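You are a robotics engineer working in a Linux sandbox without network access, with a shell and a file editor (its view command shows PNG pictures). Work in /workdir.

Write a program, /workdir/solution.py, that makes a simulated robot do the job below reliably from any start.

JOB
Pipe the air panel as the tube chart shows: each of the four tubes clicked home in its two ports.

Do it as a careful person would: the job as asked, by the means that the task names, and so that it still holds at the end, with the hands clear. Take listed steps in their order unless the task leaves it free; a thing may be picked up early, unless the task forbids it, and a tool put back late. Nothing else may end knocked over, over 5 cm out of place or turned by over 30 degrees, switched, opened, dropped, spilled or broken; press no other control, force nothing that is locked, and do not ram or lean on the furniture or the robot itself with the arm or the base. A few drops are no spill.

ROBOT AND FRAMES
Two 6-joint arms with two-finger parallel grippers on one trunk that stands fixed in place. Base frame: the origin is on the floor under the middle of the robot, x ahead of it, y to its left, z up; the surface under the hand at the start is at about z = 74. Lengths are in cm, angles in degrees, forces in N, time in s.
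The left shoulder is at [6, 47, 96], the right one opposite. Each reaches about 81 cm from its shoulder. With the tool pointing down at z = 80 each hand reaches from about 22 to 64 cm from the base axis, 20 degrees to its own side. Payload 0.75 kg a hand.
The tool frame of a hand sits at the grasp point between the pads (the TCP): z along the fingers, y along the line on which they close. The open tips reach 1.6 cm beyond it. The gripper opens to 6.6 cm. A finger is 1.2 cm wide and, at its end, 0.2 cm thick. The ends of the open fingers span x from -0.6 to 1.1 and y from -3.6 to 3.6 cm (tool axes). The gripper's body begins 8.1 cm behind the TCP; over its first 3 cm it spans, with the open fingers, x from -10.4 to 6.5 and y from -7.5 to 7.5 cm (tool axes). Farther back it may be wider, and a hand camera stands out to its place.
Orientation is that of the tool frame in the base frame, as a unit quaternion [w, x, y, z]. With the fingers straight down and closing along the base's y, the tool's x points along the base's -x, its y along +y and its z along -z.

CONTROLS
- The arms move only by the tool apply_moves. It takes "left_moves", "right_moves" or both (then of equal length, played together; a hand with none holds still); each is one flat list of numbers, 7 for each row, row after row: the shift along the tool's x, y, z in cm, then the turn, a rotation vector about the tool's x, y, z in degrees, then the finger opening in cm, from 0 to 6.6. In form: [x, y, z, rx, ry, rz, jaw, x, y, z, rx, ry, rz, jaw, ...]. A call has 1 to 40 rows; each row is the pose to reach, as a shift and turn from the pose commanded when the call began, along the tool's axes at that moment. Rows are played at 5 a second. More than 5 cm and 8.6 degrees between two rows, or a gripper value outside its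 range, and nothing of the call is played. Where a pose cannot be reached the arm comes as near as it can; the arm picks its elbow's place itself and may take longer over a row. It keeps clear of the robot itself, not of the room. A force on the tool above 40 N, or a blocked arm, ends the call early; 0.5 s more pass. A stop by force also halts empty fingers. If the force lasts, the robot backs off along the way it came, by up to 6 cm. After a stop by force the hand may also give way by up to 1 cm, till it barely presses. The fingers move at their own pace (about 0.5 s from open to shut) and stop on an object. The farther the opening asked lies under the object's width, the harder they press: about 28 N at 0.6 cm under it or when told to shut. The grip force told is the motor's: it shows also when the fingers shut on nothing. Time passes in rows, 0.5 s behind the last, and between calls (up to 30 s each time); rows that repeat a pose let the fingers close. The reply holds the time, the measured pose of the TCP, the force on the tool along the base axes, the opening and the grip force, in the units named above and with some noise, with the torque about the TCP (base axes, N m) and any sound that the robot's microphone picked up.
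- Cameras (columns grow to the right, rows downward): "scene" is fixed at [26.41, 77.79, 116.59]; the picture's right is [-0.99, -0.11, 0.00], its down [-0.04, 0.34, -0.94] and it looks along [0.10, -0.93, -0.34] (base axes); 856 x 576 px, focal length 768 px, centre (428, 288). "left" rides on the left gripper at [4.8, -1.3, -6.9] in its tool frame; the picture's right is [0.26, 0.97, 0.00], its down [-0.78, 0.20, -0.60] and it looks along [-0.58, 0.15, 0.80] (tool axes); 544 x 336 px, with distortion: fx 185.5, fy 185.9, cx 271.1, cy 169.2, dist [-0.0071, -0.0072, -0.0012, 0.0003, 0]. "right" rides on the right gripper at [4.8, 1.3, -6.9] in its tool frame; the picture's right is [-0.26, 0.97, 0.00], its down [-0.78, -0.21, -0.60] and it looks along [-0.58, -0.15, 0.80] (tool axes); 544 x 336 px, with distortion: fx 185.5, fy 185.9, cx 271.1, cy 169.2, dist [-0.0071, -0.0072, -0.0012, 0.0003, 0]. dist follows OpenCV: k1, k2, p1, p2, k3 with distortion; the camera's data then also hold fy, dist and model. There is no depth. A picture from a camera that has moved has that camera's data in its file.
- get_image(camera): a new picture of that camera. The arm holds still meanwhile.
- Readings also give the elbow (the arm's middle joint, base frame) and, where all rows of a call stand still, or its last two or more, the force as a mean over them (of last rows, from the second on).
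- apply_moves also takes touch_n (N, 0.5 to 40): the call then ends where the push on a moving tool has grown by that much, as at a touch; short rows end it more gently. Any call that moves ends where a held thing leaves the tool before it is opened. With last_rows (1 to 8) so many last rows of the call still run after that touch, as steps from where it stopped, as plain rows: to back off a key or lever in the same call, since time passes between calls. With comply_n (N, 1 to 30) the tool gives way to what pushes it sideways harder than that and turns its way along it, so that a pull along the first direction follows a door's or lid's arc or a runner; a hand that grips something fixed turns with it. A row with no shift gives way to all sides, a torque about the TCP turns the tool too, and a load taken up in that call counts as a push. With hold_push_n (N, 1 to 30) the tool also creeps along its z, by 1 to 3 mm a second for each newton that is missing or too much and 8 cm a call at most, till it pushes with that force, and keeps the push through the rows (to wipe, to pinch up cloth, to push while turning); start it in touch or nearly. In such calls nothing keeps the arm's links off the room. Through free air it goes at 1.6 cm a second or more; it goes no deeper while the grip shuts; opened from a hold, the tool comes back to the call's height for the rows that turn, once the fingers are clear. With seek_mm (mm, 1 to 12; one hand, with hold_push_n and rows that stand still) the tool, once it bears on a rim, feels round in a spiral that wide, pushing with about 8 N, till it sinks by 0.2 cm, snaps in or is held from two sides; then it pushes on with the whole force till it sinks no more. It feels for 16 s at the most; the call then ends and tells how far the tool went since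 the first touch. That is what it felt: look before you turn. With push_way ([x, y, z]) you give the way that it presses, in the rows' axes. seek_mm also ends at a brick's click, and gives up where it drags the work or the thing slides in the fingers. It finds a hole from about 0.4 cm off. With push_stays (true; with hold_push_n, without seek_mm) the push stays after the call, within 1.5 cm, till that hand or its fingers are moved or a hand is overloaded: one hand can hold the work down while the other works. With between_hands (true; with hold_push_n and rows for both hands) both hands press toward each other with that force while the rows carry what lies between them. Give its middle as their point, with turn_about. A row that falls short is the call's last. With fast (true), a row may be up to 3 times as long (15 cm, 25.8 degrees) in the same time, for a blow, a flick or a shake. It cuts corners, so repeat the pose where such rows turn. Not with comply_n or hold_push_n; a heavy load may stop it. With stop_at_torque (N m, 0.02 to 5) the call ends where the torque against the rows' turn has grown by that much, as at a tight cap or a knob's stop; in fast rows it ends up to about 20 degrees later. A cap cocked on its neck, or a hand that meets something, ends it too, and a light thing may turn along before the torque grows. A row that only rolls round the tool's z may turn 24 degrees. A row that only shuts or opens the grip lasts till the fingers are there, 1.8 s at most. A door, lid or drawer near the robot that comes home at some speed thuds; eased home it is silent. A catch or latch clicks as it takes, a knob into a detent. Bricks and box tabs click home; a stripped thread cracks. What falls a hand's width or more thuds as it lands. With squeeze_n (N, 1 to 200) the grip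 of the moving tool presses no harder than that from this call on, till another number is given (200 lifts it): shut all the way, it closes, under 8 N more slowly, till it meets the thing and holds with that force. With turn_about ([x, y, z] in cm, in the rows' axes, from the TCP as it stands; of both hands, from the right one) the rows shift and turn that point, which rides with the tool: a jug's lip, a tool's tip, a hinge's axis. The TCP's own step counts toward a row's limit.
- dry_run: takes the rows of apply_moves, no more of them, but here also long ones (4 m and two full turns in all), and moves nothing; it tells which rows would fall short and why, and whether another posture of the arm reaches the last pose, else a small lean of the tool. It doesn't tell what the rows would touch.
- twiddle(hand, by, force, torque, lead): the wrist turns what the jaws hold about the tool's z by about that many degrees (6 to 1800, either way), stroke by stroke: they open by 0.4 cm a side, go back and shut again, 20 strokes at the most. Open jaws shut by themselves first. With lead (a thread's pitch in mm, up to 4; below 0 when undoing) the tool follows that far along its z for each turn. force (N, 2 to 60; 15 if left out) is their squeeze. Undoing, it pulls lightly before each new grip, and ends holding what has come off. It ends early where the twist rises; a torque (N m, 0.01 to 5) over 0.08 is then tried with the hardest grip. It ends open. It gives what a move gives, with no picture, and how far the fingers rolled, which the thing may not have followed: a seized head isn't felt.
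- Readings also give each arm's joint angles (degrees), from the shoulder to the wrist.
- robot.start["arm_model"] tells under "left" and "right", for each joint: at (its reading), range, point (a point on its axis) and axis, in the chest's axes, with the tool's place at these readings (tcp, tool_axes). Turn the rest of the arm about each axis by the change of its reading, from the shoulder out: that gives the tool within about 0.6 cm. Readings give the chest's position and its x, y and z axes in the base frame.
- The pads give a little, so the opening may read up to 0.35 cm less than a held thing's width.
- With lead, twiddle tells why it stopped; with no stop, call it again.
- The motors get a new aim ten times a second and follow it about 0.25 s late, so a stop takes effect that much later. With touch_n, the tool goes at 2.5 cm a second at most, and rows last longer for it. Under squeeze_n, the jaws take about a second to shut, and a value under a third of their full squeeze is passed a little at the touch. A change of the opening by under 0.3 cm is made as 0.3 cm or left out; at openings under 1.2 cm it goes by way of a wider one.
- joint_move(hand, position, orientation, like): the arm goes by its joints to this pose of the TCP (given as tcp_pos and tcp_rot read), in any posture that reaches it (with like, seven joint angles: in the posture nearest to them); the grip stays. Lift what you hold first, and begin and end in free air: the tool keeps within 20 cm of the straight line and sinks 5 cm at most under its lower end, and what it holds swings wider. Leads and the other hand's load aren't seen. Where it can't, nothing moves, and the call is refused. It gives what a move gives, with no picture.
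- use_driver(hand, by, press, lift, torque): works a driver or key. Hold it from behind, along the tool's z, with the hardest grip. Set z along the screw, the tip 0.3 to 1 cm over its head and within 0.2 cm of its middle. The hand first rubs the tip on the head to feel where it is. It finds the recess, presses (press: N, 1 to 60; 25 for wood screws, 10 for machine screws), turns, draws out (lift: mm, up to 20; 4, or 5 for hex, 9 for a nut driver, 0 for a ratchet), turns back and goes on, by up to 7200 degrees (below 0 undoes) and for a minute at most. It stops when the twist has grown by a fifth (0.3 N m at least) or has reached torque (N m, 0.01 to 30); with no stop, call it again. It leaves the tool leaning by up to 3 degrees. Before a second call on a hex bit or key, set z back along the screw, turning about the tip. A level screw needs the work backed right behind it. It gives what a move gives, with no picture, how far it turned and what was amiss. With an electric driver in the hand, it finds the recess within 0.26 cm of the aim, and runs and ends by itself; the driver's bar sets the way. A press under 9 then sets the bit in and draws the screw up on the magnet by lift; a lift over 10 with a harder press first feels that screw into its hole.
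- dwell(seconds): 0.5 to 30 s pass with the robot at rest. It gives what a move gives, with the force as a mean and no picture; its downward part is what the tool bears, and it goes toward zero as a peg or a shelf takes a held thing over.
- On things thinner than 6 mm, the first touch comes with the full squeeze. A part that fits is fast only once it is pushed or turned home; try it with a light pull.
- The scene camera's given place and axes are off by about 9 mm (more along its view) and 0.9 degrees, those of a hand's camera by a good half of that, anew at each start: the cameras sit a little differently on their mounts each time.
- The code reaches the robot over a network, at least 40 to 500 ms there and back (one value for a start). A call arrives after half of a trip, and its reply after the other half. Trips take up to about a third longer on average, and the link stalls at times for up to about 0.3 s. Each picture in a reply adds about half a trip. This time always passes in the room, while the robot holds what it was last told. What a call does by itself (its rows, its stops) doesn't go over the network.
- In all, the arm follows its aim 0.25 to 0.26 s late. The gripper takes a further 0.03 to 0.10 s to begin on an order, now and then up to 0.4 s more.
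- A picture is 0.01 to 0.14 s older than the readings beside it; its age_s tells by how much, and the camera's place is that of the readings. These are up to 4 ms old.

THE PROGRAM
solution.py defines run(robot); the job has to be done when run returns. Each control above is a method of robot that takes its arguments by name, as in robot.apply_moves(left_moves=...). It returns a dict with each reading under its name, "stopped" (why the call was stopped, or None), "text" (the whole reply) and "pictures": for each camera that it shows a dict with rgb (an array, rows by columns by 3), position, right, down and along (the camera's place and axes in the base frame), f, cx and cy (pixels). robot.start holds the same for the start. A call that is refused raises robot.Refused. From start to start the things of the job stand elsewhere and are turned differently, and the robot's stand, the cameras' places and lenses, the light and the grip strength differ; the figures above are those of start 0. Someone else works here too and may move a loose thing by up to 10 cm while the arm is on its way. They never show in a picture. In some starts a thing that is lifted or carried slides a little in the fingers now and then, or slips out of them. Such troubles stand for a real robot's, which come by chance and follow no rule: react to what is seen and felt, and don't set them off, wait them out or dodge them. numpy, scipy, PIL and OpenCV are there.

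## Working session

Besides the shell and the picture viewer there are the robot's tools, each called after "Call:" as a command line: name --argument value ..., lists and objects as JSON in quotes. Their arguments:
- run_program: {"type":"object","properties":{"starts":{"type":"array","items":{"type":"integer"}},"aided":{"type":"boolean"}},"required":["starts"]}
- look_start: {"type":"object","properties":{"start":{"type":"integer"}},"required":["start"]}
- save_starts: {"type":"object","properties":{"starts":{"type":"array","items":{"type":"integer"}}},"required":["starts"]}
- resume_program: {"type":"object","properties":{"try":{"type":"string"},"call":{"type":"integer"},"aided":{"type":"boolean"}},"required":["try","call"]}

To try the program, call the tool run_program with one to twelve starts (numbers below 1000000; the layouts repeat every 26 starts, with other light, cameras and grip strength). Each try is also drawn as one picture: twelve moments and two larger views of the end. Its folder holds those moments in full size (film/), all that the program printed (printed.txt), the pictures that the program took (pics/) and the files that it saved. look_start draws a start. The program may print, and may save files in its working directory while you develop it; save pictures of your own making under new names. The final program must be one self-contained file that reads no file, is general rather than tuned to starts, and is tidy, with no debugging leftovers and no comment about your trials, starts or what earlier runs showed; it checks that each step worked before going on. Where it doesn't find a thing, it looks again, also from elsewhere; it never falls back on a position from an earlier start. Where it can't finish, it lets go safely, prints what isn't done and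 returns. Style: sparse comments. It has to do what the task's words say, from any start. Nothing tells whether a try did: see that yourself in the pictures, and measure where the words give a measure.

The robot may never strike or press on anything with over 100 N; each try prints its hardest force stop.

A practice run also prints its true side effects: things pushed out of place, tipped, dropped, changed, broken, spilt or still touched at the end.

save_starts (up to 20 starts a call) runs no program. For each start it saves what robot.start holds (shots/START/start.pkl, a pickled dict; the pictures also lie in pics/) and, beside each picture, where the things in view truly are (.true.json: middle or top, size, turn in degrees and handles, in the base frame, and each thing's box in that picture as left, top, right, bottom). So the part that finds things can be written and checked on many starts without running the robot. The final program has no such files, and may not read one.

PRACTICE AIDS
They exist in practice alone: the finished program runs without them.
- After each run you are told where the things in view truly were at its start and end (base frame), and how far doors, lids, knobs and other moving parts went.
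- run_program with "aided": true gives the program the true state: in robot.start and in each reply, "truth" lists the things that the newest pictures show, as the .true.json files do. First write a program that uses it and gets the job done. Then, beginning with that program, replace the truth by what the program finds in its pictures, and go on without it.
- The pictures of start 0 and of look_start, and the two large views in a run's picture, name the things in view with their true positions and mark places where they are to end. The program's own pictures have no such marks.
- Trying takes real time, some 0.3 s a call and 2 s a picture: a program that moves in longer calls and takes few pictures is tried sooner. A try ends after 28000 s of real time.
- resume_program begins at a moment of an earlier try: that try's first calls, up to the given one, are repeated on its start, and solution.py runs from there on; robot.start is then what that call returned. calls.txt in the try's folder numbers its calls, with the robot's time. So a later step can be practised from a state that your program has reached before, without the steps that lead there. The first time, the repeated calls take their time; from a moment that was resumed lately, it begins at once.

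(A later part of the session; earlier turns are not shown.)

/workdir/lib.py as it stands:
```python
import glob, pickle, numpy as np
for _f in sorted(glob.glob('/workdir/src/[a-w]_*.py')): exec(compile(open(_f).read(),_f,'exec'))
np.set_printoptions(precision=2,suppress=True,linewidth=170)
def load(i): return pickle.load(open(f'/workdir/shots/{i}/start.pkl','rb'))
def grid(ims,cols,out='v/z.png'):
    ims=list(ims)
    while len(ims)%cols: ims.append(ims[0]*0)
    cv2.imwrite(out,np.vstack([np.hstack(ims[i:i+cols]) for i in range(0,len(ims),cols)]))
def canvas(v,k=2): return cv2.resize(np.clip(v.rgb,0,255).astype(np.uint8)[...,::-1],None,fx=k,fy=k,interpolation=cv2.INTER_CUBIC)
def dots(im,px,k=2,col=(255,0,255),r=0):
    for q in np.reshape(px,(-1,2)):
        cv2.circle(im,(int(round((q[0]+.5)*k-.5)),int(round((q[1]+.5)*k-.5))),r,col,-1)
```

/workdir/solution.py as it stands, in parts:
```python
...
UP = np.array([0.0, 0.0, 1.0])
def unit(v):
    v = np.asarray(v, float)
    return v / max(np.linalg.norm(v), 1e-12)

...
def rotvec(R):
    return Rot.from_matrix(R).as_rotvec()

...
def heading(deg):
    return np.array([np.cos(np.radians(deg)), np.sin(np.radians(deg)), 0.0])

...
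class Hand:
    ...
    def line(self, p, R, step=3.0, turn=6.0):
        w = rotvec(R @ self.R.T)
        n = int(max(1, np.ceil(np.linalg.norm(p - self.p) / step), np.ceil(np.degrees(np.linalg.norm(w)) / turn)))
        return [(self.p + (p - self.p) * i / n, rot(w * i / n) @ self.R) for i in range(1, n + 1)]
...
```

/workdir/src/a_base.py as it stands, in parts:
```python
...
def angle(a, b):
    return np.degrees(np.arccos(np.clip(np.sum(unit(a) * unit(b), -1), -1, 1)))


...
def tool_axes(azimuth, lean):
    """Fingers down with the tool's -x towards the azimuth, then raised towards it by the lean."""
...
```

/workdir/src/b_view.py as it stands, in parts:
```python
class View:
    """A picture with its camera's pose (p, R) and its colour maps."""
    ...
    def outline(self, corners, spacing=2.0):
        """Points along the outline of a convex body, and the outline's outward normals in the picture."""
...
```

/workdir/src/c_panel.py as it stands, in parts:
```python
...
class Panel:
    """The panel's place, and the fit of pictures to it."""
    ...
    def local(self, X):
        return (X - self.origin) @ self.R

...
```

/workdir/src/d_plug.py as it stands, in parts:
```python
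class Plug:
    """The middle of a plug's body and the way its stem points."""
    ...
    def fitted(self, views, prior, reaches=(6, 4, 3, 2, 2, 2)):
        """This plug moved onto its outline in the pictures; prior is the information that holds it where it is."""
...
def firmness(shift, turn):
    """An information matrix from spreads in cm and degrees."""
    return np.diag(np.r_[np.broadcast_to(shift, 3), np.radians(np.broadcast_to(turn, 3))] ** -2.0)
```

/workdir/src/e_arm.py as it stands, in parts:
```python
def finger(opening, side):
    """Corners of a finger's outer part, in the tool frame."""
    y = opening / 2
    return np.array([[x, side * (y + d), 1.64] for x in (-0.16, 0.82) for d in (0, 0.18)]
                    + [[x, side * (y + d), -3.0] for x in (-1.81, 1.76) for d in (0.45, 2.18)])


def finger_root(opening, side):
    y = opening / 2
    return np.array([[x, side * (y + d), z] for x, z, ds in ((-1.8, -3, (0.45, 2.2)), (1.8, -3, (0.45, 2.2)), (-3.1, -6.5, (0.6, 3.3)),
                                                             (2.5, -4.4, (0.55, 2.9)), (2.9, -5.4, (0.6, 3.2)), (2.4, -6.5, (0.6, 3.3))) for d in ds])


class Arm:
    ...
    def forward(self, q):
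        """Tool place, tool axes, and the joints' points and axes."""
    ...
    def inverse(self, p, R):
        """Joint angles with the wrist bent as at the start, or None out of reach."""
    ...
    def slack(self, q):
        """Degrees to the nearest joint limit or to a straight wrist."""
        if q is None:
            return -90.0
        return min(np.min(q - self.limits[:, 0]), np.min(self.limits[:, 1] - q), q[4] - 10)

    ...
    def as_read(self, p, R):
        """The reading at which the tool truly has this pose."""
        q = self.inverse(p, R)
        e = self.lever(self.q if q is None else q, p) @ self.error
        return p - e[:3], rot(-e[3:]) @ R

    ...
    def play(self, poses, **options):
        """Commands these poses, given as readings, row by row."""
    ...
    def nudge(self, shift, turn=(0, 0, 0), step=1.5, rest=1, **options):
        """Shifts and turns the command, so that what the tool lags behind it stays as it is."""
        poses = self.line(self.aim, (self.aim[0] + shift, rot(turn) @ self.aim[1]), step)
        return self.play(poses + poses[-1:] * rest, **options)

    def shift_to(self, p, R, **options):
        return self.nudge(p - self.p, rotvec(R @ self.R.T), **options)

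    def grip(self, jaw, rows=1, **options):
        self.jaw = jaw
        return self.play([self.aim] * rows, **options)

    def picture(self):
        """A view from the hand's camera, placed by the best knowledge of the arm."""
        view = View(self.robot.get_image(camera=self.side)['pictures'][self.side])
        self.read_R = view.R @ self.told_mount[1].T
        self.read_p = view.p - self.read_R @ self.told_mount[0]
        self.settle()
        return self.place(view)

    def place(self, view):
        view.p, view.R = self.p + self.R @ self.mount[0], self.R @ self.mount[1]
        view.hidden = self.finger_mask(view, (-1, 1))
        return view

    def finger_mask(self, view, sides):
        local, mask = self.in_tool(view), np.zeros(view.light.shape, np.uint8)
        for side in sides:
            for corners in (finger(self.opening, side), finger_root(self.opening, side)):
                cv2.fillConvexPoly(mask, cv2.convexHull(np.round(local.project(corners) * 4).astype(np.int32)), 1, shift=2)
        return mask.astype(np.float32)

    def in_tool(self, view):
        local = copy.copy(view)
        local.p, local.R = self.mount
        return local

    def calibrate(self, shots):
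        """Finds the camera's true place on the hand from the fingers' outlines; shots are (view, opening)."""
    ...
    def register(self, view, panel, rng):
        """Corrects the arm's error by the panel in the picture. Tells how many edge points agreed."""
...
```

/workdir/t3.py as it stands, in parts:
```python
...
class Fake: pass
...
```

View /workdir/v/z.png

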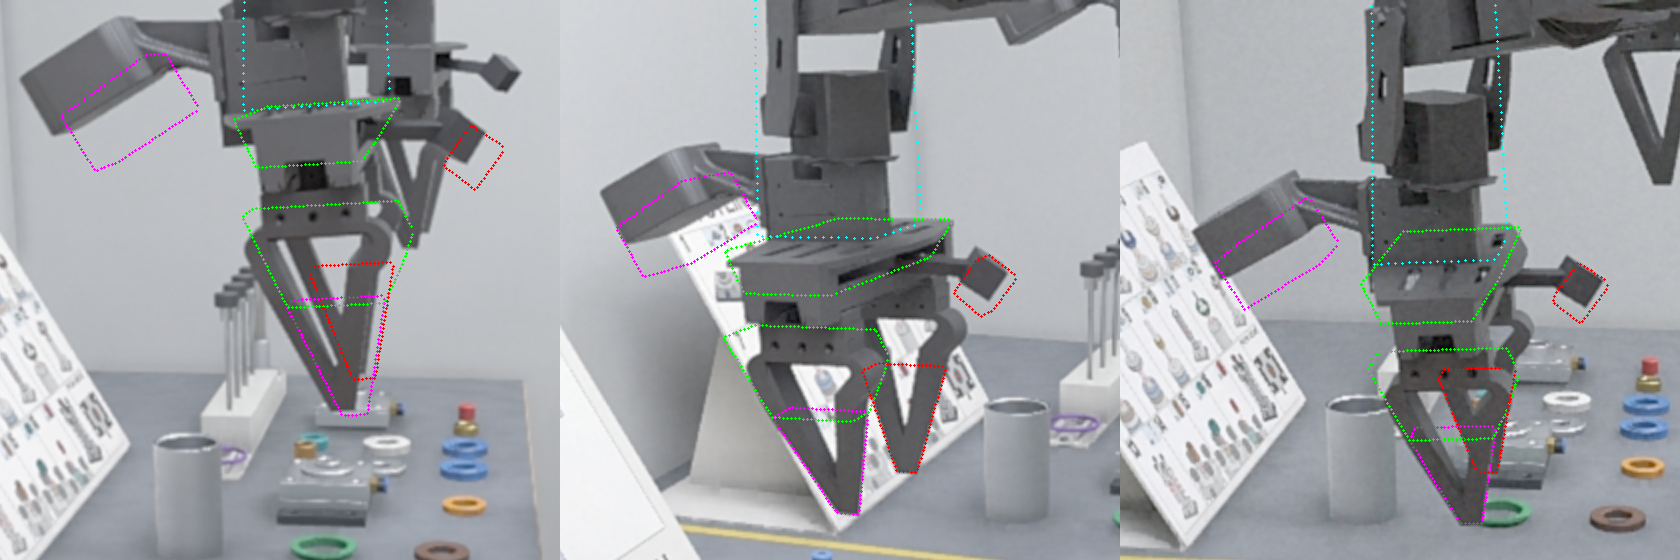

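```bash
cd /workdir; cat > src/f_room.py <<'E'
def prism(outline, half_width, step=1.5):
    """Points all over a body with this x-z outline."""
    corners = np.array(outline, float)
    ring = np.vstack([np.linspace(a, b, int(np.linalg.norm(b - a) / step) + 1, endpoint=False)
                      for a, b in zip(corners, np.roll(corners, -1, 0))])
    return np.array([[x, y, z] for y in np.linspace(-half_width, half_width, int(2 * half_width / step) + 2) for x, z in ring])


HAND_BODY = np.vstack([prism([(-10.6, -9.5), (-11.8, -11.7), (-8.0, -13.7), (-3.5, -13.5), (-3.5, -11.5), (-6.8, -11.3)], 2.1),
                       prism([(-2.6, -8.1), (1.2, -8.1), (2.4, -9.8), (-3.3, -9.8)], 6.5),
                       prism([(-3.3, -11), (2, -11), (2.3, -23), (-2.6, -23)], 2.8, 2.5)])
HAND_CAMERA = prism([(5.3, -6.9), (6.4, -8.3), (5.1, -9.3), (3.9, -7.9)], 0.9, 1.0)


def hand_points(arm, opening):
    """Points on the hand in the tool frame, and the margin that each should keep."""
    fingers = []
    for side in (-1, 1):
        corners = finger(opening, side)
        fingers += [corners[:4] + t * (corners[4:] - corners[:4]) for t in (0, 0.15, 0.3, 0.5, 0.75)] + [finger_root(opening, side)]
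    points = np.vstack([*fingers, HAND_BODY, HAND_CAMERA + [0, 1.5 * arm.sign, 0]])
    return points, np.minimum(0.08 * np.linalg.norm(points[:, [0, 2]] - [-0.16, 1.64], axis=1), 1.5)


def box_distance(P, x0, x1, y0, y1, top):
    d = np.stack([np.maximum(x0 - P[..., 0], P[..., 0] - x1), np.maximum(y0 - P[..., 1], P[..., 1] - y1), P[..., 2] - top], -1)
    return np.linalg.norm(np.maximum(d, 0), axis=-1) + np.minimum(d.max(-1), 0)


def clearance(panel, X, spare=None):
    """Distance from points to the bench and all that stands on it, but for the port that is spared."""
    P = panel.local(X)
    boxes = [(*PLATE, PLATE_TOP + 0.3), (-0.9 - 0.7, 0.3, -12.0, -9.0, 77.0), (6.9, 8.9, -22.0, -17.0, 77.0),
             (-25, 30, -90, -39, 76.5), (-1, 7, -48, -40.5, 84), (-22, 9, 34, 62, 78)] + [(*b, BLOCK_TOP) for b in BLOCKS]
    d = [P[..., 2] - TABLE, np.maximum((13.5 + 0.5 * (P[..., 2] - TABLE) - P[..., 0]) * 0.89, np.abs(P[..., 1] + 14) - 42)]
    d += [box_distance(P, *box) for box in boxes]
    for name, (x, y) in PORTS.items():
        if name != spare:
            d.append(box_distance(P, x - 0.7, x + 0.7, y - 0.7, y + 0.7, MOUTH + 3.0 * (name in panel.filled)))
    return np.min(d, 0)


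def grip_point(slant, bite):
    """Where the middle of a plug's body lies in the tool frame, its stem slanted from the fingers' line."""
    s, c = np.sin(np.radians(slant)), np.cos(np.radians(slant))
    return (0.82 * s + 1.64 * c - 0.7) * np.array([s, 0, c]) + (0.16 * c + 1.64 * s - bite) * np.array([-c, 0, s])


def grip_pose(plug, slant, way, bite):
    """The tool's pose on a plug; way is the side to which the fingers pass it."""
    s, c = np.sin(np.radians(slant)), np.cos(np.radians(slant))
    d = unit(way - (way @ plug.a) * plug.a)
    x, z = s * plug.a - c * d, c * plug.a + s * d
    R = np.column_stack([x, np.cross(z, x), z])
    return plug.c - R @ grip_point(slant, bite), R


def upright_pose(held, azimuth, tip):
    """The tool's pose that puts a held plug's tip there, stem down."""
    y = unit(np.eye(3)[1] - held.a[1] * held.a)
    side = np.cross(UP, heading(azimuth))
    R = np.column_stack([np.cross(side, -UP), side, -UP]) @ np.array([np.cross(y, held.a), y, held.a])
    return tip - R @ held.at(TIP), R


def route(arm, p, R, height, step=3.0):
    """Readings that lead up to a height, over and down to a pose; the wrist turns joint by joint."""
    p0, R0 = arm.read_p, arm.read_R
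    p1, R1 = arm.as_read(p, R)
    a, b = p0 + UP * max(height - p0[2], 0), p1 + UP * max(height - p1[2], 0)
    qa, qb = arm.inverse(a, R0), arm.inverse(b, R1)
    qa, qb = arm.q if qa is None else qa, arm.inverse(p1, R1) if qb is None else qb
    n = int(max(1, np.linalg.norm(b - a) / step, np.abs(qb - qa).max() / 5)) + 1
    poses = [(p0, R0), (a, R0)]
    for t in np.arange(1, n + 1) / n:
        swing, turned = arm.forward(qa + t * (qb - qa))[:2]
        straight = a + t * (b - a)
        poses.append((straight if arm.slack(arm.inverse(straight, turned)) > 1 else swing, turned))
    poses.append((p1, R1))
    return [pose for start, end in zip(poses, poses[1:]) if np.linalg.norm(end[0] - start[0]) + np.abs(end[1] - start[1]).sum() > 1e-3
            for pose in arm.line(start, end, step)] or [(p1, R1)]


E
cat > src/x_log.py <<'E'
import pickle
class Log:
    def __init__(self, robot):
        self.r = robot; self.start = robot.start; self.Refused = robot.Refused; self.items = [('start', {}, robot.start)]
    def __getattr__(self, name):
        f = getattr(self.r, name)
        def g(**kw):
            out = f(**kw)
            self.items.append((name, kw, out))
            return out
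        return g
    def save(self):
        pickle.dump(self.items, open('log.pkl', 'wb'))
NOTES = []
def note(*a):
    np.set_printoptions(precision=2, suppress=True, linewidth=200)
    NOTES.append(' '.join('%.2f' % x if isinstance(x, float) else str(x) for x in a))
def extra(r):
    return [l for l in r['text'].split('\n') if not l.startswith(('t:', 'left_', 'right_', 'chest', 'left joints', 'right joints'))]
E
cat > e3.py <<'E'
def true_plugs(truth, colour):
    ends = np.array([t['corners'] for t in truth if t['name'] == colour + ' air tube'][0])
    out = []
    for t in truth:
        if t['name'] == colour + ' tube plug':
            c = np.array(t['centre']); a = unit(c - ends[np.argmin(np.linalg.norm(ends - c, axis=1))])
            out.append((Plug(colour, c - 0.7 * a, a), t['tilt']))
    return out

class Exp:
    def __init__(self, robot, O):
        self.robot = robot; self.panel = Panel(O, 0); self.rng = np.random.default_rng(0)
        self.arms = {s: Arm(robot, s) for s in ('left', 'right')}
        for s, a in self.arms.items():
            v = View(robot.start['pictures'][s]); a.calibrate([(v, a.opening)]); a.register(a.place(v), self.panel, self.rng)
    def n(self): return '#%d' % (len(self.robot.items) - 1)
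    def look(self, arm):
        v = arm.picture(); p = arm.p; g = arm.register(v, self.panel, self.rng); note(self.n(), 'look', g, arm.p - p); return v
    def go(self, arm, p, R, h):
        poses = route(arm, p, R, h); r = arm.play(poses + poses[-1:]); note(self.n(), 'go', arm.p - p, arm.q, extra(r))
    def truth(self, colour):
        return true_plugs(self.robot.get_image(camera='scene')['truth'], colour)
    def pick(self, arm, plug, slant=53):
        arm.jaw = 3.2
        p, R = grip_pose(plug, slant, -UP, 0.63)
        self.go(arm, p + 5 * UP, R, 88)
        for h, reaches in ((2.0, (12, 8, 5, 3, 2, 2)), (0.0, (8, 5, 3, 2, 2)), (0, (5, 3, 2, 2))):
            v = self.look(arm); plug = plug.fitted([v], firmness([1, 1, .3], [5, 5, 15]), reaches)
            p, R = grip_pose(plug, slant, -UP, 0.63)
            note('plug', plug.c, plug.a, plug.cover, 'to go', p - arm.p, np.degrees(rotvec(R @ arm.R.T)))
            r = arm.shift_to(p + h * UP, R); note(self.n(), 'err', arm.p - p - h * UP, arm.force, extra(r))
        r = arm.grip(0.0, 2); note('grip', arm.opening, r[arm.side + '_grasp_force'])
        held = Plug(plug.colour, arm.R.T @ (plug.c - arm.p) * [1, 0, 1], arm.R.T @ plug.a * [1, 0, 1])
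        note('expected', held.c, held.a)
        arm.nudge(4 * UP)
        return self.in_hand(arm, self.look(arm), held)
    def in_hand(self, arm, v, held):
        loc = arm.in_tool(v); loc.hidden = arm.finger_mask(v, (arm.sign,))
        f = held.fitted([loc], firmness([.5, .05, .5], [2, 10, 2]))
        note('held', f.c, 'slant', np.degrees(np.arctan2(f.a[0], f.a[2])), 'yaw', np.degrees(f.a[1]), 'cover', f.cover, 'sd', np.sqrt(np.diag(f.cov))[[0, 2, 4]] * [1, 1, 57], 'open', arm.opening)
        t = self.robot.items[-1][2].get('truth')
        try:
            c = arm.p + arm.R @ f.c; a = arm.R @ f.a
            T, tilt = min(true_plugs(t, held.colour), key=lambda x: np.linalg.norm(x[0].c - c))
            note('   est-truth', c - T.c, 'tilt est', angle(a, -UP), 'true', tilt)
        except Exception as e: note('no truth')
        return f
    def insert(self, arm, held, port, az, **kw):
        m = self.panel.port(port)
        self.go(arm, *upright_pose(held, az, m + 3 * UP), 87)
        for i, h in enumerate((1.2, 0.7, 0.6, 0.6)):
            held = self.in_hand(arm, self.look(arm), held)
            tip = arm.p + arm.R @ held.at(TIP); note('tip', tip - m, 'axis', arm.R @ held.a)
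            if i >= 2 and np.linalg.norm((tip - m)[:2]) < 0.12: break
            arm.shift_to(*upright_pose(held, az, m + h * UP))
        self.robot.get_image(camera='scene')
        p0 = arm.p
        r = arm.play([arm.aim] * 10, push_way=[float(x) for x in arm.read_R.T @ (arm.read_R @ arm.R.T @ -UP)], **kw)
        note(self.n(), 'push', r['t'], arm.p - p0, arm.force, extra(r))
        held = self.in_hand(arm, self.look(arm), held)
        tip = arm.p + arm.R @ held.at(TIP); note('tip', tip - m, 'axis', arm.R @ held.a)
        self.robot.get_image(camera='scene')
        r = arm.grip(2.6, 2); note(extra(r))
        self.panel.filled[port] = held.colour
        arm.nudge(-4 * arm.R[:, 2] + UP); self.look(arm)
        arm.nudge(-8 * arm.R[:, 2] + 3 * UP); self.look(arm)

def run(robot):
    robot = Log(robot)
    try:
        X = Exp(robot, [47.3, -0.2]); L, Rr = X.arms['left'], X.arms['right']
        X.go(Rr, np.array([28, -34, 98.]), tool_axes(20, 0), 98)
        plug = max(true_plugs(robot.start['truth'], 'red'), key=lambda x: x[0].c[1])[0]
        held = X.pick(L, plug)
        X.insert(L, held, 'A', -25, hold_push_n=20, seek_mm=4)
        X.go(L, np.array([28, 34, 98.]), tool_axes(-20, 0), 92)
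        plug = min(X.truth('red'), key=lambda x: x[0].c[2])[0]; note('free', plug.c, plug.a)
        held = X.pick(Rr, plug)
        X.insert(Rr, held, 'PUSH', 60, hold_push_n=20, seek_mm=4)
        X.go(Rr, np.array([28, -34, 98.]), tool_axes(20, 0), 92)
        X.truth('red')
    finally:
        robot.save(); open('notes.txt', 'w').write('\n'.join(NOTES))
E
cat src/[a-x]_*.py e3.py > solution.py; python3 -c "
from t3 import *
rb=Fake(); rb.start=load(0)
for s,port,azs in (('left',[47.3,-2.4],range(-90,10,10)),('right',[55.7,-3],range(0,100,10))):
    a=Arm(rb,s); h=Plug('red',grip_point(53,.63),[.8,0,.6])
    for az in azs: print(s,az,a.inverse(*upright_pose(h,az,np.r_[port,79.6])))
"
```

```text
left -90 [ 38.3   50.24  70.61  67.44  42.83 -97.68]
left -80 [ 40.58  46.55  78.15  74.44  31.83 -98.11]
left -70 [ 43.4   43.98  83.43  83.3   21.14 -99.55]
left -60 [  46.64   42.45   86.57   97.38   10.74 -105.62]
left -50 [  50.12   41.94   87.61 -177.88    2.69  177.96]
left -40 [ 53.6   42.47  86.54 -96.99  10.93 105.38]
left -30 [ 56.84  44.02  83.35 -83.11  21.34  99.5 ]
left -20 [ 59.65  46.61  78.03 -74.3   32.03  98.1 ]
left -10 [ 61.92  50.31  70.45 -67.32  43.04  97.68]
left 0 [ 63.57  55.36  60.17 -61.56  54.56  97.31]
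right 0 [ 53.19  55.01  60.9  -62.72  46.11  92.07]
right 10 [ 51.08  50.64  69.8  -68.06  34.52  91.55]
right 20 [ 48.43  47.63  75.95 -73.79  23.37  90.43]
right 30 [ 45.37  45.8   79.7  -79.2   12.46  88.31]
right 40 [ 42.05  45.08  81.18 -69.06   1.75  70.28]
right 50 [ 38.7   45.46  80.39  80.33   9.15 -87.05]
right 60 [ 35.53  46.95  77.35  75.55  20.01 -89.94]
right 70 [ 32.74  49.59  71.95  69.79  31.07 -91.27]
right 80 [ 30.46  53.5   63.96  64.3   42.5  -91.99]
right 90 [ 28.75  59.1   52.56  59.35  54.62 -91.9 ]
```

Call:
run_program --starts '[0]' --aided true

```text
start 0: the program ran to its end; ended at 111 s after 58 calls; force stops 0; side effects: none; picture: runs/005_start0/film.png
truly, at the start (base frame, cm): blue air tube middle [34.1, -13.1, 74.4]; blue tube plug middle [33.2, 3.2, 74.7], turned 11.0 degrees; blue tube plug middle [35.0, -29.5, 74.7], turned 11.0 degrees; yellow air tube middle [29.2, 4.8, 74.6]; yellow tube plug middle [33.4, 20.6, 74.7], turned -7.0 degrees; yellow tube plug middle [24.8, -11.0, 74.8], turned 78.0 degrees; red air tube middle [38.2, -6.0, 74.4]; red tube plug middle [38.3, 10.4, 74.7], turned 5.0 degrees; red tube plug middle [38.1, -22.4, 74.7], turned 3.0 degrees; green air tube middle [26.5, -5.5, 74.4]; green tube plug middle [27.1, 10.9, 74.7], turned 57.0 degrees; green tube plug middle [25.3, -21.9, 74.7], turned 6.0 degrees; magnet ring middle [28.5, -44.5, 74.4], turned -90.0 degrees; stepped seal middle [38.5, -44.5, 74.5], turned -90.0 degrees; cylinder barrel middle [50.0, -44.5, 78.8], turned -90.0 degrees; service box middle [40.5, 47.5, 75.8], turned -90.0 degrees
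truly, at the end (base frame, cm): blue air tube middle [34.1, -13.2, 74.4]; blue tube plug middle [33.2, 3.2, 74.7], turned 5.0 degrees; blue tube plug middle [34.9, -29.5, 74.8], turned -176.0 degrees; yellow air tube middle [29.2, 4.8, 74.6]; yellow tube plug middle [33.4, 20.6, 74.7], turned -7.0 degrees; yellow tube plug middle [24.8, -11.0, 74.8], turned 78.0 degrees; red air tube middle [54.3, -7.0, 80.7]; red tube plug middle [51.8, 2.0, 75.2], turned 180.0 degrees; red tube plug middle [55.7, -3.0, 80.7], turned 61.0 degrees; green air tube middle [26.5, -5.5, 74.4]; green tube plug middle [27.1, 10.9, 74.7], turned 57.0 degrees; green tube plug middle [25.3, -21.9, 74.7], turned 6.0 degrees; magnet ring middle [28.5, -44.5, 74.4], turned -90.0 degrees; stepped seal middle [38.5, -44.5, 74.5], turned -90.0 degrees; cylinder barrel middle [50.0, -44.5, 78.8], turned -90.0 degrees; service box middle [40.5, 47.5, 75.8], turned -90.0 degrees
```

```bash
cd /workdir; cat runs/005_start0/notes.txt | cut -c1-420; ls runs/005_start0/pics | wc -l
```

```text
#1 go [0.02 0.33 0.05] [ 31.2 -17.1 124.   -0.2  74.1   7.4] []
#2 go [ 0.41 -0.28  1.21] [ 58.1  70.   25.1 -22.9 113.  -36.8] []
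#3 look 142 [0.68 0.07 0.37]
plug [38.32  9.74 74.55] [ 0.01  1.   -0.  ] 0.91 to go [-0.93  0.21 -6.51] [ 0.55 -0.73 -1.02]
#4 err [ 0.15  0.42 -0.1 ] [ 2.5 -4.8 -0.9] ['left hand out of reach, approached as far as the arm can: row 4 (row 4: joint 2 at its end (1 is at the shoulder); short by 1.2 cm and 0.0 degrees)']
#5 look 140 [-0.07 -0.08  0.08]
plug [38.26  9.68 74.7 ] [0.01 1.   0.01] 0.91 to go [-0.   -0.39 -1.77] [-0.3  -0.84 -0.92]
#6 err [0.25 0.11 1.58] [ 0.9 -1.4  0.6] ['left hand out of reach, approached as far as the arm can: row 2 (row 2: joint 2 at its end (1 is at the shoulder); short by 1.0 cm and 0.0 degrees)']
#7 look 129 [ 0.01 -0.03 -0.  ]
plug [38.26  9.68 74.71] [0.01 1.   0.01] 0.90 to go [-0.09 -0.1  -1.52] [ 0.49 -0.27 -0.22]
#8 err [-0.02  0.29  0.57] [ 1.  -2.8  0.3] ['left hand out of reach, approached as far as the arm can: row 2 (row 2: joint 2 at its end (1 is at the shoulder); short by 0.8 cm and 0.0 degrees)']
grip 1.35 28.00
expected [-0.28  0.    1.38] [ 0.8 -0.   0.6]
#11 look 142 [0.01 0.   0.  ]
held [-0.29  0.02  1.44] slant 51.12 yaw -0.50 cover 0.75 sd [0.04 0.05 3.15] open 1.35
   est-truth [-0.07 -0.03 -0.14] tilt est 89.19 true 91
#12 go [-0.37 -0.28 -0.23] [ 61.3  41.7  81.6 -71.   26.9  88.1] []
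#13 look 329 [-0.31  0.06 -0.29]
held [-0.3   0.05  1.41] slant 50.31 yaw -1.02 cover 0.68 sd [0.04 0.06 3.75] open 1.35
   est-truth [ 0.17 -0.01  0.  ] tilt est 0.57 true 2
tip [-0.67 -0.22  2.58] axis [ 0.01 -0.01 -1.  ]
#15 look 357 [-0.   -0.   -0.02]
held [-0.33  0.05  1.44] slant 50.13 yaw -0.73 cover 0.70 sd [0.04 0.06 3.82] open 1.35
   est-truth [ 0.23 -0.05  0.03] tilt est 0.57 true 3
tip [-0.04  0.26  1.51] axis [ 0.01  0.   -1.  ]
#17 look 332 [-0.01 -0.01  0.  ]
held [-0.38  0.08  1.5 ] slant 44.86 yaw -0.15 cover 0.70 sd [0.06 0.09 3.4 ] open 1.35
   est-truth [ 0.31 -0.02  0.02] tilt est 5.16 true 3
tip [ 0.27 -0.06  0.61] axis [ 0.08 -0.03 -1.  ]
#19 look 333 [-0.02 -0.02  0.01]
held [-0.39  0.09  1.53] slant 44.34 yaw 0.60 cover 0.77 sd [0.04 0.07 3.11] open 1.35
   est-truth [ 0.3   0.   -0.07] tilt est 0.47 true 9
tip [-0.28 -0.17  0.4 ] axis [-0.    0.01 -1.  ]
#22 push 44.90 [ 0.9  -0.34 -1.14] [-1.4  1.2  2.5] ['the left tool went since the first touch: [0.59, -0.14, -0.57]', 'stopped in row 10 (left hand): it sank and bears again, or is held from two sides; the commanded pose is now the measured one']
#23 look 290 [0.01 0.05 0.01]
held [-0.45  0.05  1.47] slant 59.15 yaw 1.99 cover 0.70 sd [0.08 0.1  3.54] open 1.35
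   est-truth [ 0.26 -0.06 -0.04] tilt est 10.77 true 16
tip [ 0.48 -0.13 -0.43] axis [-0.16  0.1  -0.98]
[]
#27 look 320 [ 0.01 -0.03  0.  ]
#29 look 328 [-0.   -0.02  0.01]
#30 go [ 0.08 -0.13  0.08] [ 32.2 -18.2 123.7  -1.4  71.7   9.9] []
free [ 37.68 -25.45  74.8 ] [-0.98 -0.22  0.  ]
#32 go [0.14 0.54 0.25] [29.4 45.1 77.9  9.5 93.4 10.6] []
#33 look 0 [0. 0. 0.]
plug [ 38.22 -25.34  74.96] [-0.97 -0.22 -0.01] 0.88 to go [ 0.36 -0.38 -5.15] [-0.09 -0.22  0.49]
#34 err [-0.33 -0.08 -0.2 ] [-2.5 -0.7  0.7] []
#35 look 0 [0. 0. 0.]
plug [ 38.27 -25.33  74.98] [-0.98 -0.22 -0.03] 0.86 to go [ 0.35  0.1  -1.76] [ 0.25 -1.68 -0.42]
#36 err [0.03 0.04 0.03] [-2.3 -0.5  3.8] []
#37 look 0 [0. 0. 0.]
plug [ 38.34 -25.33  75.09] [-0.97 -0.23 -0.05] 0.82 to go [-0.02  0.03  0.04] [ 0.16 -1.02  0.55]
#38 err [-0.01  0.02 -0.11] [1.4 1.3 7.7] []
grip 1.38 27.80
expected [ 0.3  -0.    1.09] [ 0.8  -0.    0.61]
#41 look 0 [0. 0. 0.]
held [ 0.29 -0.06  1.33] slant 57.04 yaw 0.18 cover 0.73 sd [0.04 0.06 3.26] open 1.35
   est-truth [0.49 0.07 0.1 ] tilt est 92.07 true 91
#42 go [-0.12 -0.09 -0.28] [  35.4   43.2   81.2   83.6   21.1 -101.1] []
#43 look 131 [-0.86 -0.21 -0.35]
held [ 0.25 -0.05  1.35] slant 60.06 yaw -0.12 cover 0.48 sd [0.05 0.08 3.71] open 1.35
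   est-truth [-0.04  0.8   0.41] tilt est 4.27 true 1
tip [-0.89 -0.45  2.32] axis [-0.04 -0.06 -1.  ]
#45 look 141 [-0.05 -0.05 -0.02]
held [ 0.22 -0.05  1.38] slant 58.30 yaw -0.19 cover 0.48 sd [0.05 0.08 3.4 ] open 1.35
   est-truth [0.02 0.82 0.45] tilt est 1.41 true 2
tip [-0.21  0.39  1.1 ] axis [ 0.02  0.02 -1.  ]
#47 look 136 [-0.01 -0.01  0.  ]
held [ 0.24 -0.04  1.34] slant 58.35 yaw -0.13 cover 0.57 sd [0.05 0.07 3.65] open 1.35
   est-truth [-0.01  0.74  0.43] tilt est 0.38 true 1
tip [-0.09  0.07  0.77] axis [ 0.01  0.   -1.  ]
#49 push 93.70 [ 0.14  0.07 -1.72] [-4.  -5.3  3.8] ['the right tool went since the first touch: [0.12, 0.12, -0.55]', 'stopped in row 10 (right hand): it sank and bears again, or is held from two sides; the commanded pose is now the measured one']
#50 look 138 [-0.04 -0.    0.01]
held [ 0.18 -0.04  1.36] slant 59.99 yaw 0.14 cover 0.36 sd [0.08 0.1  5.38] open 1.35
   est-truth [ 0.57 -0.09  1.16] tilt est 0.45 true 2
tip [ 0.21  0.24 -0.95] axis [-0.01  0.   -1.  ]
[]
#54 look 87 [-0.01 -0.02  0.04]
#56 look 74 [0.02 0.07 0.01]
#57 go [ 0.23 -0.01  0.09] [ 29.5 -16.4 122.8  -0.1  73.5   6.6] []
60
```

```bash
cd /workdir; cat src/a_base.py src/b_view.py src/c_panel.py
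```

```text
"""Pipes the air panel: eight plugs, each picked up with a leaning hand, stood upright and clicked into its port."""
import copy

import cv2
import numpy as np
from scipy import ndimage
from scipy.spatial.transform import Rotation

UP = np.array([0.0, 0.0, 1.0])
TABLE = 74.0

CHART = {'red': ('A', 'PUSH'), 'green': ('B', 'PULL'), 'blue': ('P', 'AIR'), 'yellow': ('X', 'PEDAL')}

# The panel in its own frame: x to the back, y to the left, from the middle of the valve's ports.
PORTS = {'X': (0, 6.75), 'P': (0, 2.25), 'A': (0, -2.25), 'B': (0, -6.75),
         'PEDAL': (0, 16.26), 'AIR': (8.41, 16.26), 'PUSH': (8.41, -2.76), 'PULL': (8.41, -15.76)}
PLATE = (-4.33, 12.21, -21.76, 20.27)
BLOCKS = [(-3.0, 1.8, -9.2, 9.2), (-3.0, 1.85, 13.85, 18.65), (5.5, 10.35, 13.85, 18.65), (5.5, 10.35, -17.95, -0.7)]
PLATE_TOP, BLOCK_TOP, NUT_TOP, COLLAR_FOOT, MOUTH = 74.3, 78.01, 78.5, 79.35, 79.62
COLLAR_R, BARREL_R, NUT_R = 0.705, 0.6, 0.7
LABEL_X, LABEL_HALF = (-2.71, -1.17), (0.84, 1.93)

# A plug, along its axis from the middle of its body.
BODY_R, BODY_HALF, STEM_R, TIP = 0.76, 1.3, 0.28, 2.7


def unit(v):
    v = np.asarray(v, float)
    return v / np.maximum(np.linalg.norm(v, axis=-1, keepdims=True), 1e-12)


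def rot(vec):
    return Rotation.from_rotvec(vec).as_matrix()


def rotvec(R):
    return Rotation.from_matrix(R).as_rotvec()


def heading(deg):
    return np.array([np.cos(np.radians(deg)), np.sin(np.radians(deg)), 0.0])


def angle(a, b):
    return np.degrees(np.arccos(np.clip(np.sum(unit(a) * unit(b), -1), -1, 1)))


def across(axis):
    a = unit(np.cross(axis, np.eye(3)[np.argmin(np.abs(axis))]))
    return a, np.cross(axis, a)


def cylinder(start, end, radius, n=24):
    a, b = across(unit(end - start))
    t = np.linspace(0, 2 * np.pi, n, endpoint=False)[:, None]
    ring = radius * (a * np.cos(t) + b * np.sin(t))
    return np.vstack([start + ring, end + ring])


def tool_axes(azimuth, lean):
    """Fingers down with the tool's -x towards the azimuth, then raised towards it by the lean."""
    h, t = heading(azimuth), np.radians(lean)
    z = h * np.sin(t) - UP * np.cos(t)
    x = -h * np.cos(t) - UP * np.sin(t)
    return np.column_stack([x, np.cross(z, x), z])


class View:
    """A picture with its camera's pose (p, R) and its colour maps."""

    def __init__(self, picture):
        self.p = np.array(picture['position'], float)
        u, _, vt = np.linalg.svd(np.column_stack([picture['right'], picture['down'], picture['along']]))
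        self.R = u @ vt
        self.f = np.array([picture['f'], picture.get('fy', picture['f'])], float)
        self.c = np.array([picture['cx'], picture['cy']], float)
        self.k = np.array(picture.get('dist', np.zeros(5)), float)
        rgb = cv2.GaussianBlur(picture['rgb'].astype(np.float32), (0, 0), 0.6)
        self.size = np.array(rgb.shape[1::-1])
        top, low = rgb.max(2), rgb.min(2)
        grey = (top - low < 0.25 * top) & (top > 70) & (top < 245)
        if grey.sum() > 500:
            cast = rgb[grey].mean(0) / np.array([0.97, 1.0, 1.05], np.float32)
            rgb = rgb * (cast.mean() / cast)
        self.rgb = rgb
        r, g, b = np.moveaxis(rgb, 2, 0)
        self.light = rgb.mean(2)
        self.tint = {'red': r - np.maximum(g, b), 'green': g - np.maximum(r, b),
                     'blue': b - 0.7 * r - 0.3 * g, 'yellow': 0.5 * (r + g) - b - np.abs(r - g)}
        self.tint = {c: np.maximum(t, 0) for c, t in self.tint.items()}
        self.hidden = np.zeros(rgb.shape[:2], np.float32)
        self.cache = {}

    def share(self, colour):
        """0 to 1: how surely each pixel has this colour."""
        if colour not in self.cache:
            low, high = {'red': (0.33, 0.5), 'green': (0.13, 0.27), 'blue': (0.27, 0.42), 'yellow': (0.25, 0.42)}[colour]
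            self.cache[colour] = np.clip((self.tint[colour] / (self.rgb.max(2) + 15) - low) / (high - low), 0, 1)
        return self.cache[colour]

    def moved(self, e):
        """The same picture from a camera shifted by e[:3] and turned by e[3:] (radians)."""
        other = copy.copy(self)
        other.p, other.R = self.p + e[:3], rot(e[3:]) @ self.R
        return other

    def warp(self, n):
        k1, k2, p1, p2, k3 = self.k
        x, y = n[..., 0], n[..., 1]
        r2 = np.minimum(x * x + y * y, 4.0)
        g = r2 * (k1 + r2 * (k2 + r2 * k3))
        return np.stack([x * g + 2 * p1 * x * y + p2 * (r2 + 2 * x * x), y * g + p1 * (r2 + 2 * y * y) + 2 * p2 * x * y], -1)

    def pixel(self, local):
        n = np.clip(local[..., :2] / np.maximum(local[..., 2:], 0.05), -9, 9)
        return (n + self.warp(n)) * self.f + self.c

    def project(self, X):
        return self.pixel((X - self.p) @ self.R)

    def depth(self, X):
        return (X - self.p) @ self.R[:, 2]

    def ray(self, px):
        n = d = (np.asarray(px, float) - self.c) / self.f
        for _ in range(8):
            n = d - self.warp(n)
        return unit(np.concatenate([n, np.ones_like(n[..., :1])], -1) @ self.R.T)

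    def on_level(self, px, z):
        v = self.ray(px)
        return self.p + v * (z - self.p[2]) / np.minimum(v[..., 2:], -1e-3)

    def inside(self, px, margin=0):
        return np.all((px >= margin) & (px <= self.size - 1 - margin), -1)

    def shows(self, X, margin=3):
        px = self.project(X)
        return self.inside(px, margin) & (self.depth(X) > 1.5) & (sample(self.hidden, px) < 0.5)

    def outline(self, corners, spacing=2.0):
        """Points along the outline of a convex body, and the outline's outward normals in the picture."""
        px = self.project(corners)
        a = cv2.convexHull(px.astype(np.float32), returnPoints=False)[:, 0]
        b = np.roll(a, -1)
        side = px[b] - px[a]
        length = np.linalg.norm(side, axis=1)
        run = np.r_[0, np.cumsum(length)]
        at = np.linspace(0, run[-1], int(np.clip(run[-1] / spacing, 8, 120)) + 2)[1:-1]
        k = np.clip(np.searchsorted(run, at) - 1, 0, len(a) - 1)
        part = ((at - run[k]) / np.maximum(length[k], 1e-9))[:, None]
        X = corners[a[k]] * (1 - part) + corners[b[k]] * part
        normal = unit(side[k][:, ::-1] * [1, -1])
        normal *= np.sign(np.sum(normal * (self.project(X) - px.mean(0)), 1))[:, None]
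        return X, normal

    def slopes(self, X, normal):
        """How far each point's image moves along its normal for each cm that the point moves."""
        px = self.project(X)
        return np.column_stack([np.sum((self.project(X + 0.01 * d) - px) * normal, 1) / 0.01 for d in np.eye(3)])


def sample(image, px):
    px = np.asarray(px)
    at = px.reshape(-1, 2)[:, ::-1].T
    return ndimage.map_coordinates(image, at, order=1, mode='constant').reshape(px.shape[:-1])


def find_edges(image, px, normal, reach, either=False):
    """The clearest fall of the image along each normal: its offset, and the values before and behind it."""
    t = np.arange(-reach - 2.5, reach + 2.51, 0.5)
    profile = sample(image, px[:, None] + t[:, None] * normal[:, None])
    fall = profile[:, 3:-5] + profile[:, 2:-6] - profile[:, 5:-3] - profile[:, 6:-2]
    fall = np.abs(fall) if either else fall
    t = t[4:-4]
    k = np.argmax((fall * np.exp(-0.5 * (t / reach) ** 2))[:, 1:-1], 1) + 1
    rows = np.arange(len(px))
    for _ in range(2):
        k = np.clip(k + (fall[rows, k + 1] > fall[rows, k]) - 1 * (fall[rows, k - 1] > fall[rows, k]), 1, len(t) - 2)
    a, b, c = fall[rows, k - 1], fall[rows, k], fall[rows, k + 1]
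    peak = (b >= a) & (b >= c)
    offset = t[k] + 0.25 * (a - c) / np.minimum(a - 2 * b + c, -1e-6) * peak
    before, behind = profile[rows, k], profile[rows, k + 8]
    return offset, before, np.where(peak, behind, before)


def rectangle(x0, x1, y0, y1, z):
    return np.array([[x0, y0, z], [x1, y0, z], [x1, y1, z], [x0, y1, z]], float)


class Panel:
    """The panel's place, and the fit of pictures to it."""

    def __init__(self, origin, yaw):
        self.origin, self.R = np.r_[origin[:2], 0.0], rot(UP * np.radians(yaw))
        self.filled = {}

    def world(self, local):
        return np.asarray(local, float) @ self.R.T + self.origin

    def local(self, X):
        return (X - self.origin) @ self.R

    def port(self, name, z=MOUTH):
        return self.world([*PORTS[name], z])

    def label(self, name):
        x, y = PORTS[name]
        half = LABEL_HALF[len(name) > 1]
        return self.world(rectangle(x + LABEL_X[0], x + LABEL_X[1], y - half, y + half, BLOCK_TOP))

    def in_sight(self, view, X):
        """Whether neither a block nor another port's fitting stands between the camera and these points."""
        eye, P = self.local(view.p), self.local(X)
        d = eye - P
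        free = view.shows(X)
        with np.errstate(divide='ignore', invalid='ignore'):
            for x0, x1, y0, y1 in BLOCKS:
                a, b = ([x0, y0, TABLE] - P) / d, ([x1, y1, BLOCK_TOP - 0.03] - P) / d
                enter, leave = np.minimum(a, b).max(1), np.maximum(a, b).min(1)
                free &= ~((enter < leave) & (leave > 0.01) & (enter < 1))
        for name, xy in PORTS.items():
            off = xy - P[:, :2]
            t = np.sum(off * d[:, :2], 1) / np.sum(d[:, :2] ** 2, 1)
            near = np.linalg.norm(off - t[:, None] * d[:, :2], axis=1) < 0.85
            z = P[:, 2] + t * d[:, 2]
            top = MOUTH + (3.0 if name in self.filled else 0.3)
            free &= ~(near & (t > 0) & (t < 1) & (z < top) & (z > BLOCK_TOP - 0.2) & (np.linalg.norm(off, axis=1) > 0.9))
        return free

    def marks(self, view):
        """Outlines that the picture should show: (points, normals, kind)."""
        out = []
        for name in PORTS:
            if view.depth(self.port(name)) < 3:
                continue
            X, n = view.outline(cylinder(self.port(name, COLLAR_FOOT), self.port(name), COLLAR_R))
            keep = X[:, 2] < (COLLAR_FOOT + 0.01 if name in self.filled else np.inf)
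            out.append((X[keep], n[keep], 'blue'))
            if view.depth(self.label(name)).min() > 2 and view.p[2] > BLOCK_TOP + 1:
                out.append((*view.outline(self.label(name), 3.0), 'bright'))
        corners = self.world(rectangle(*PLATE, PLATE_TOP))
        for a, b in zip(corners, np.roll(corners, -1, 0)):
            X = np.linspace(a, b, int(np.linalg.norm(b - a)) + 2)[1:-1]
            n = unit(view.project(X + 0.05 * unit(b - a)) - view.project(X))[:, ::-1] * [1, -1]
            n *= np.sign(np.sum(n * (view.project(X + 0.01 * (X - corners.mean(0))) - view.project(X)), 1))[:, None]
            out.append((X, n, 'plate'))
        seen = [(X, n, kind, self.in_sight(view, X)) for X, n, kind in out if len(X)]
        return [(X[s], n[s], kind) for X, n, kind, s in seen if s.any()]

    def search(self, view, cov, rng):
        """The camera error, drawn from its spread, at which the fittings' colours fall on their places."""
        points, kinds = [], []
        for name in PORTS:
            towards = unit((view.p - self.port(name)) * [1, 1, 0])
            side = np.cross(UP, towards)
            for d in (towards, unit(towards + 1.2 * side), unit(towards - 1.2 * side)):
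                points += [self.port(name, MOUTH - 0.1) + 0.95 * COLLAR_R * d, self.port(name, NUT_TOP - 0.2) + 0.9 * NUT_R * d,
                           self.port(name, (NUT_TOP + COLLAR_FOOT) / 2) + BARREL_R * d]
                kinds += [0, 1, 2]
        points, kinds = np.array(points), np.array(kinds)
        usable = view.depth(points) > 3
        points, kinds = points[usable], kinds[usable]
        if not len(points):
            return np.zeros(6)
        free = 1 - view.hidden
        blue = view.share('blue')
        brass = np.clip((view.rgb[..., 0] - view.rgb[..., 2]) / (view.rgb[..., 0] + 15) * 5 - 1.2, 0, 1) * (1 - view.share('red'))
        dark = np.clip((95 - view.light) / 35, 0, 1) * free * (1 - blue)
        best, spread, prior = np.zeros(6), cov, np.linalg.inv(cov)
        for blur, count in ((2.0, 5000), (1.5, 1500), (1.0, 800), (0.7, 500)):
            e = np.vstack([best, rng.multivariate_normal(best, spread, count)])
            px = view.pixel(np.einsum('nki,nij->nkj', points - view.p - e[:, None, :3], rot(e[:, 3:]) @ view.R))
            b, y, d = (sample(cv2.GaussianBlur(m, (0, 0), blur), px[:, kinds == k]) for k, m in enumerate((blue, brass, dark)))
            n = min(b.shape[1], y.shape[1], d.shape[1])
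            b, y, d = b[:, :n], y[:, :n], d[:, :n]
            score = (np.sqrt(b * y) + 0.5 * np.sqrt(b * d) + 0.15 * (b + y)).sum(1) - 0.08 * np.sum(e @ prior * e, 1)
            order = np.argsort(-score)
            best = e[order[0]]
            off = e[order[:25]] - best
            spread = off.T @ off / 25 + 0.002 * cov
        return best

    def register(self, view, cov, rng):
        """The camera's error, its information matrix and the number of edge points that bear it out."""
        prior = np.linalg.inv(cov)
        e = self.search(view, cov, rng)
        info, good = np.zeros((6, 6)), 0
        for reach in (5, 4, 3, 2, 2, 2):
            now = view.moved(e)
            rows, offsets, weights = [], [], []
            for X, n, kind in self.marks(now):
                px = now.project(X)
                image = view.tint['blue'] if kind == 'blue' else view.light
                offset, before, behind = find_edges(image, px, n, reach)
                at = px + offset[:, None] * n
                if kind == 'blue':
                    ok = (sample(view.share('blue'), at - n) > 0.4) & (behind < 0.6 * before)
                else:
                    ok = (before > 110) & (behind < 0.85 * before) & (behind > 55)
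                    ok &= np.max([sample(view.share(c), at + 2 * n) for c in CHART], 0) < 0.3
                g = now.slopes(X, n)
                rows.append(np.hstack([-g, np.cross(g, X - now.p)])[ok])
                offsets.append(offset[ok])
                weights.append(np.full(ok.sum(), {'blue': 1.0, 'bright': 0.5, 'plate': 0.3}[kind]))
            if sum(map(len, offsets)) < 12:
                return np.zeros(6), np.zeros((6, 6)), 0
            A, d, w0 = np.vstack(rows), np.concatenate(offsets), np.concatenate(weights)
            step = np.zeros(6)
            for _ in range(5):
                w = w0 / (1 + ((d - A @ step) / (0.3 * reach)) ** 2) ** 2
                info = A.T @ (A * w[:, None])
                step = np.linalg.solve(info + prior, A.T @ (w * d) - prior @ e)
            e, good = e + step, int(np.sum(np.abs(d - A @ step) < 0.7))
        return e, info, good
```

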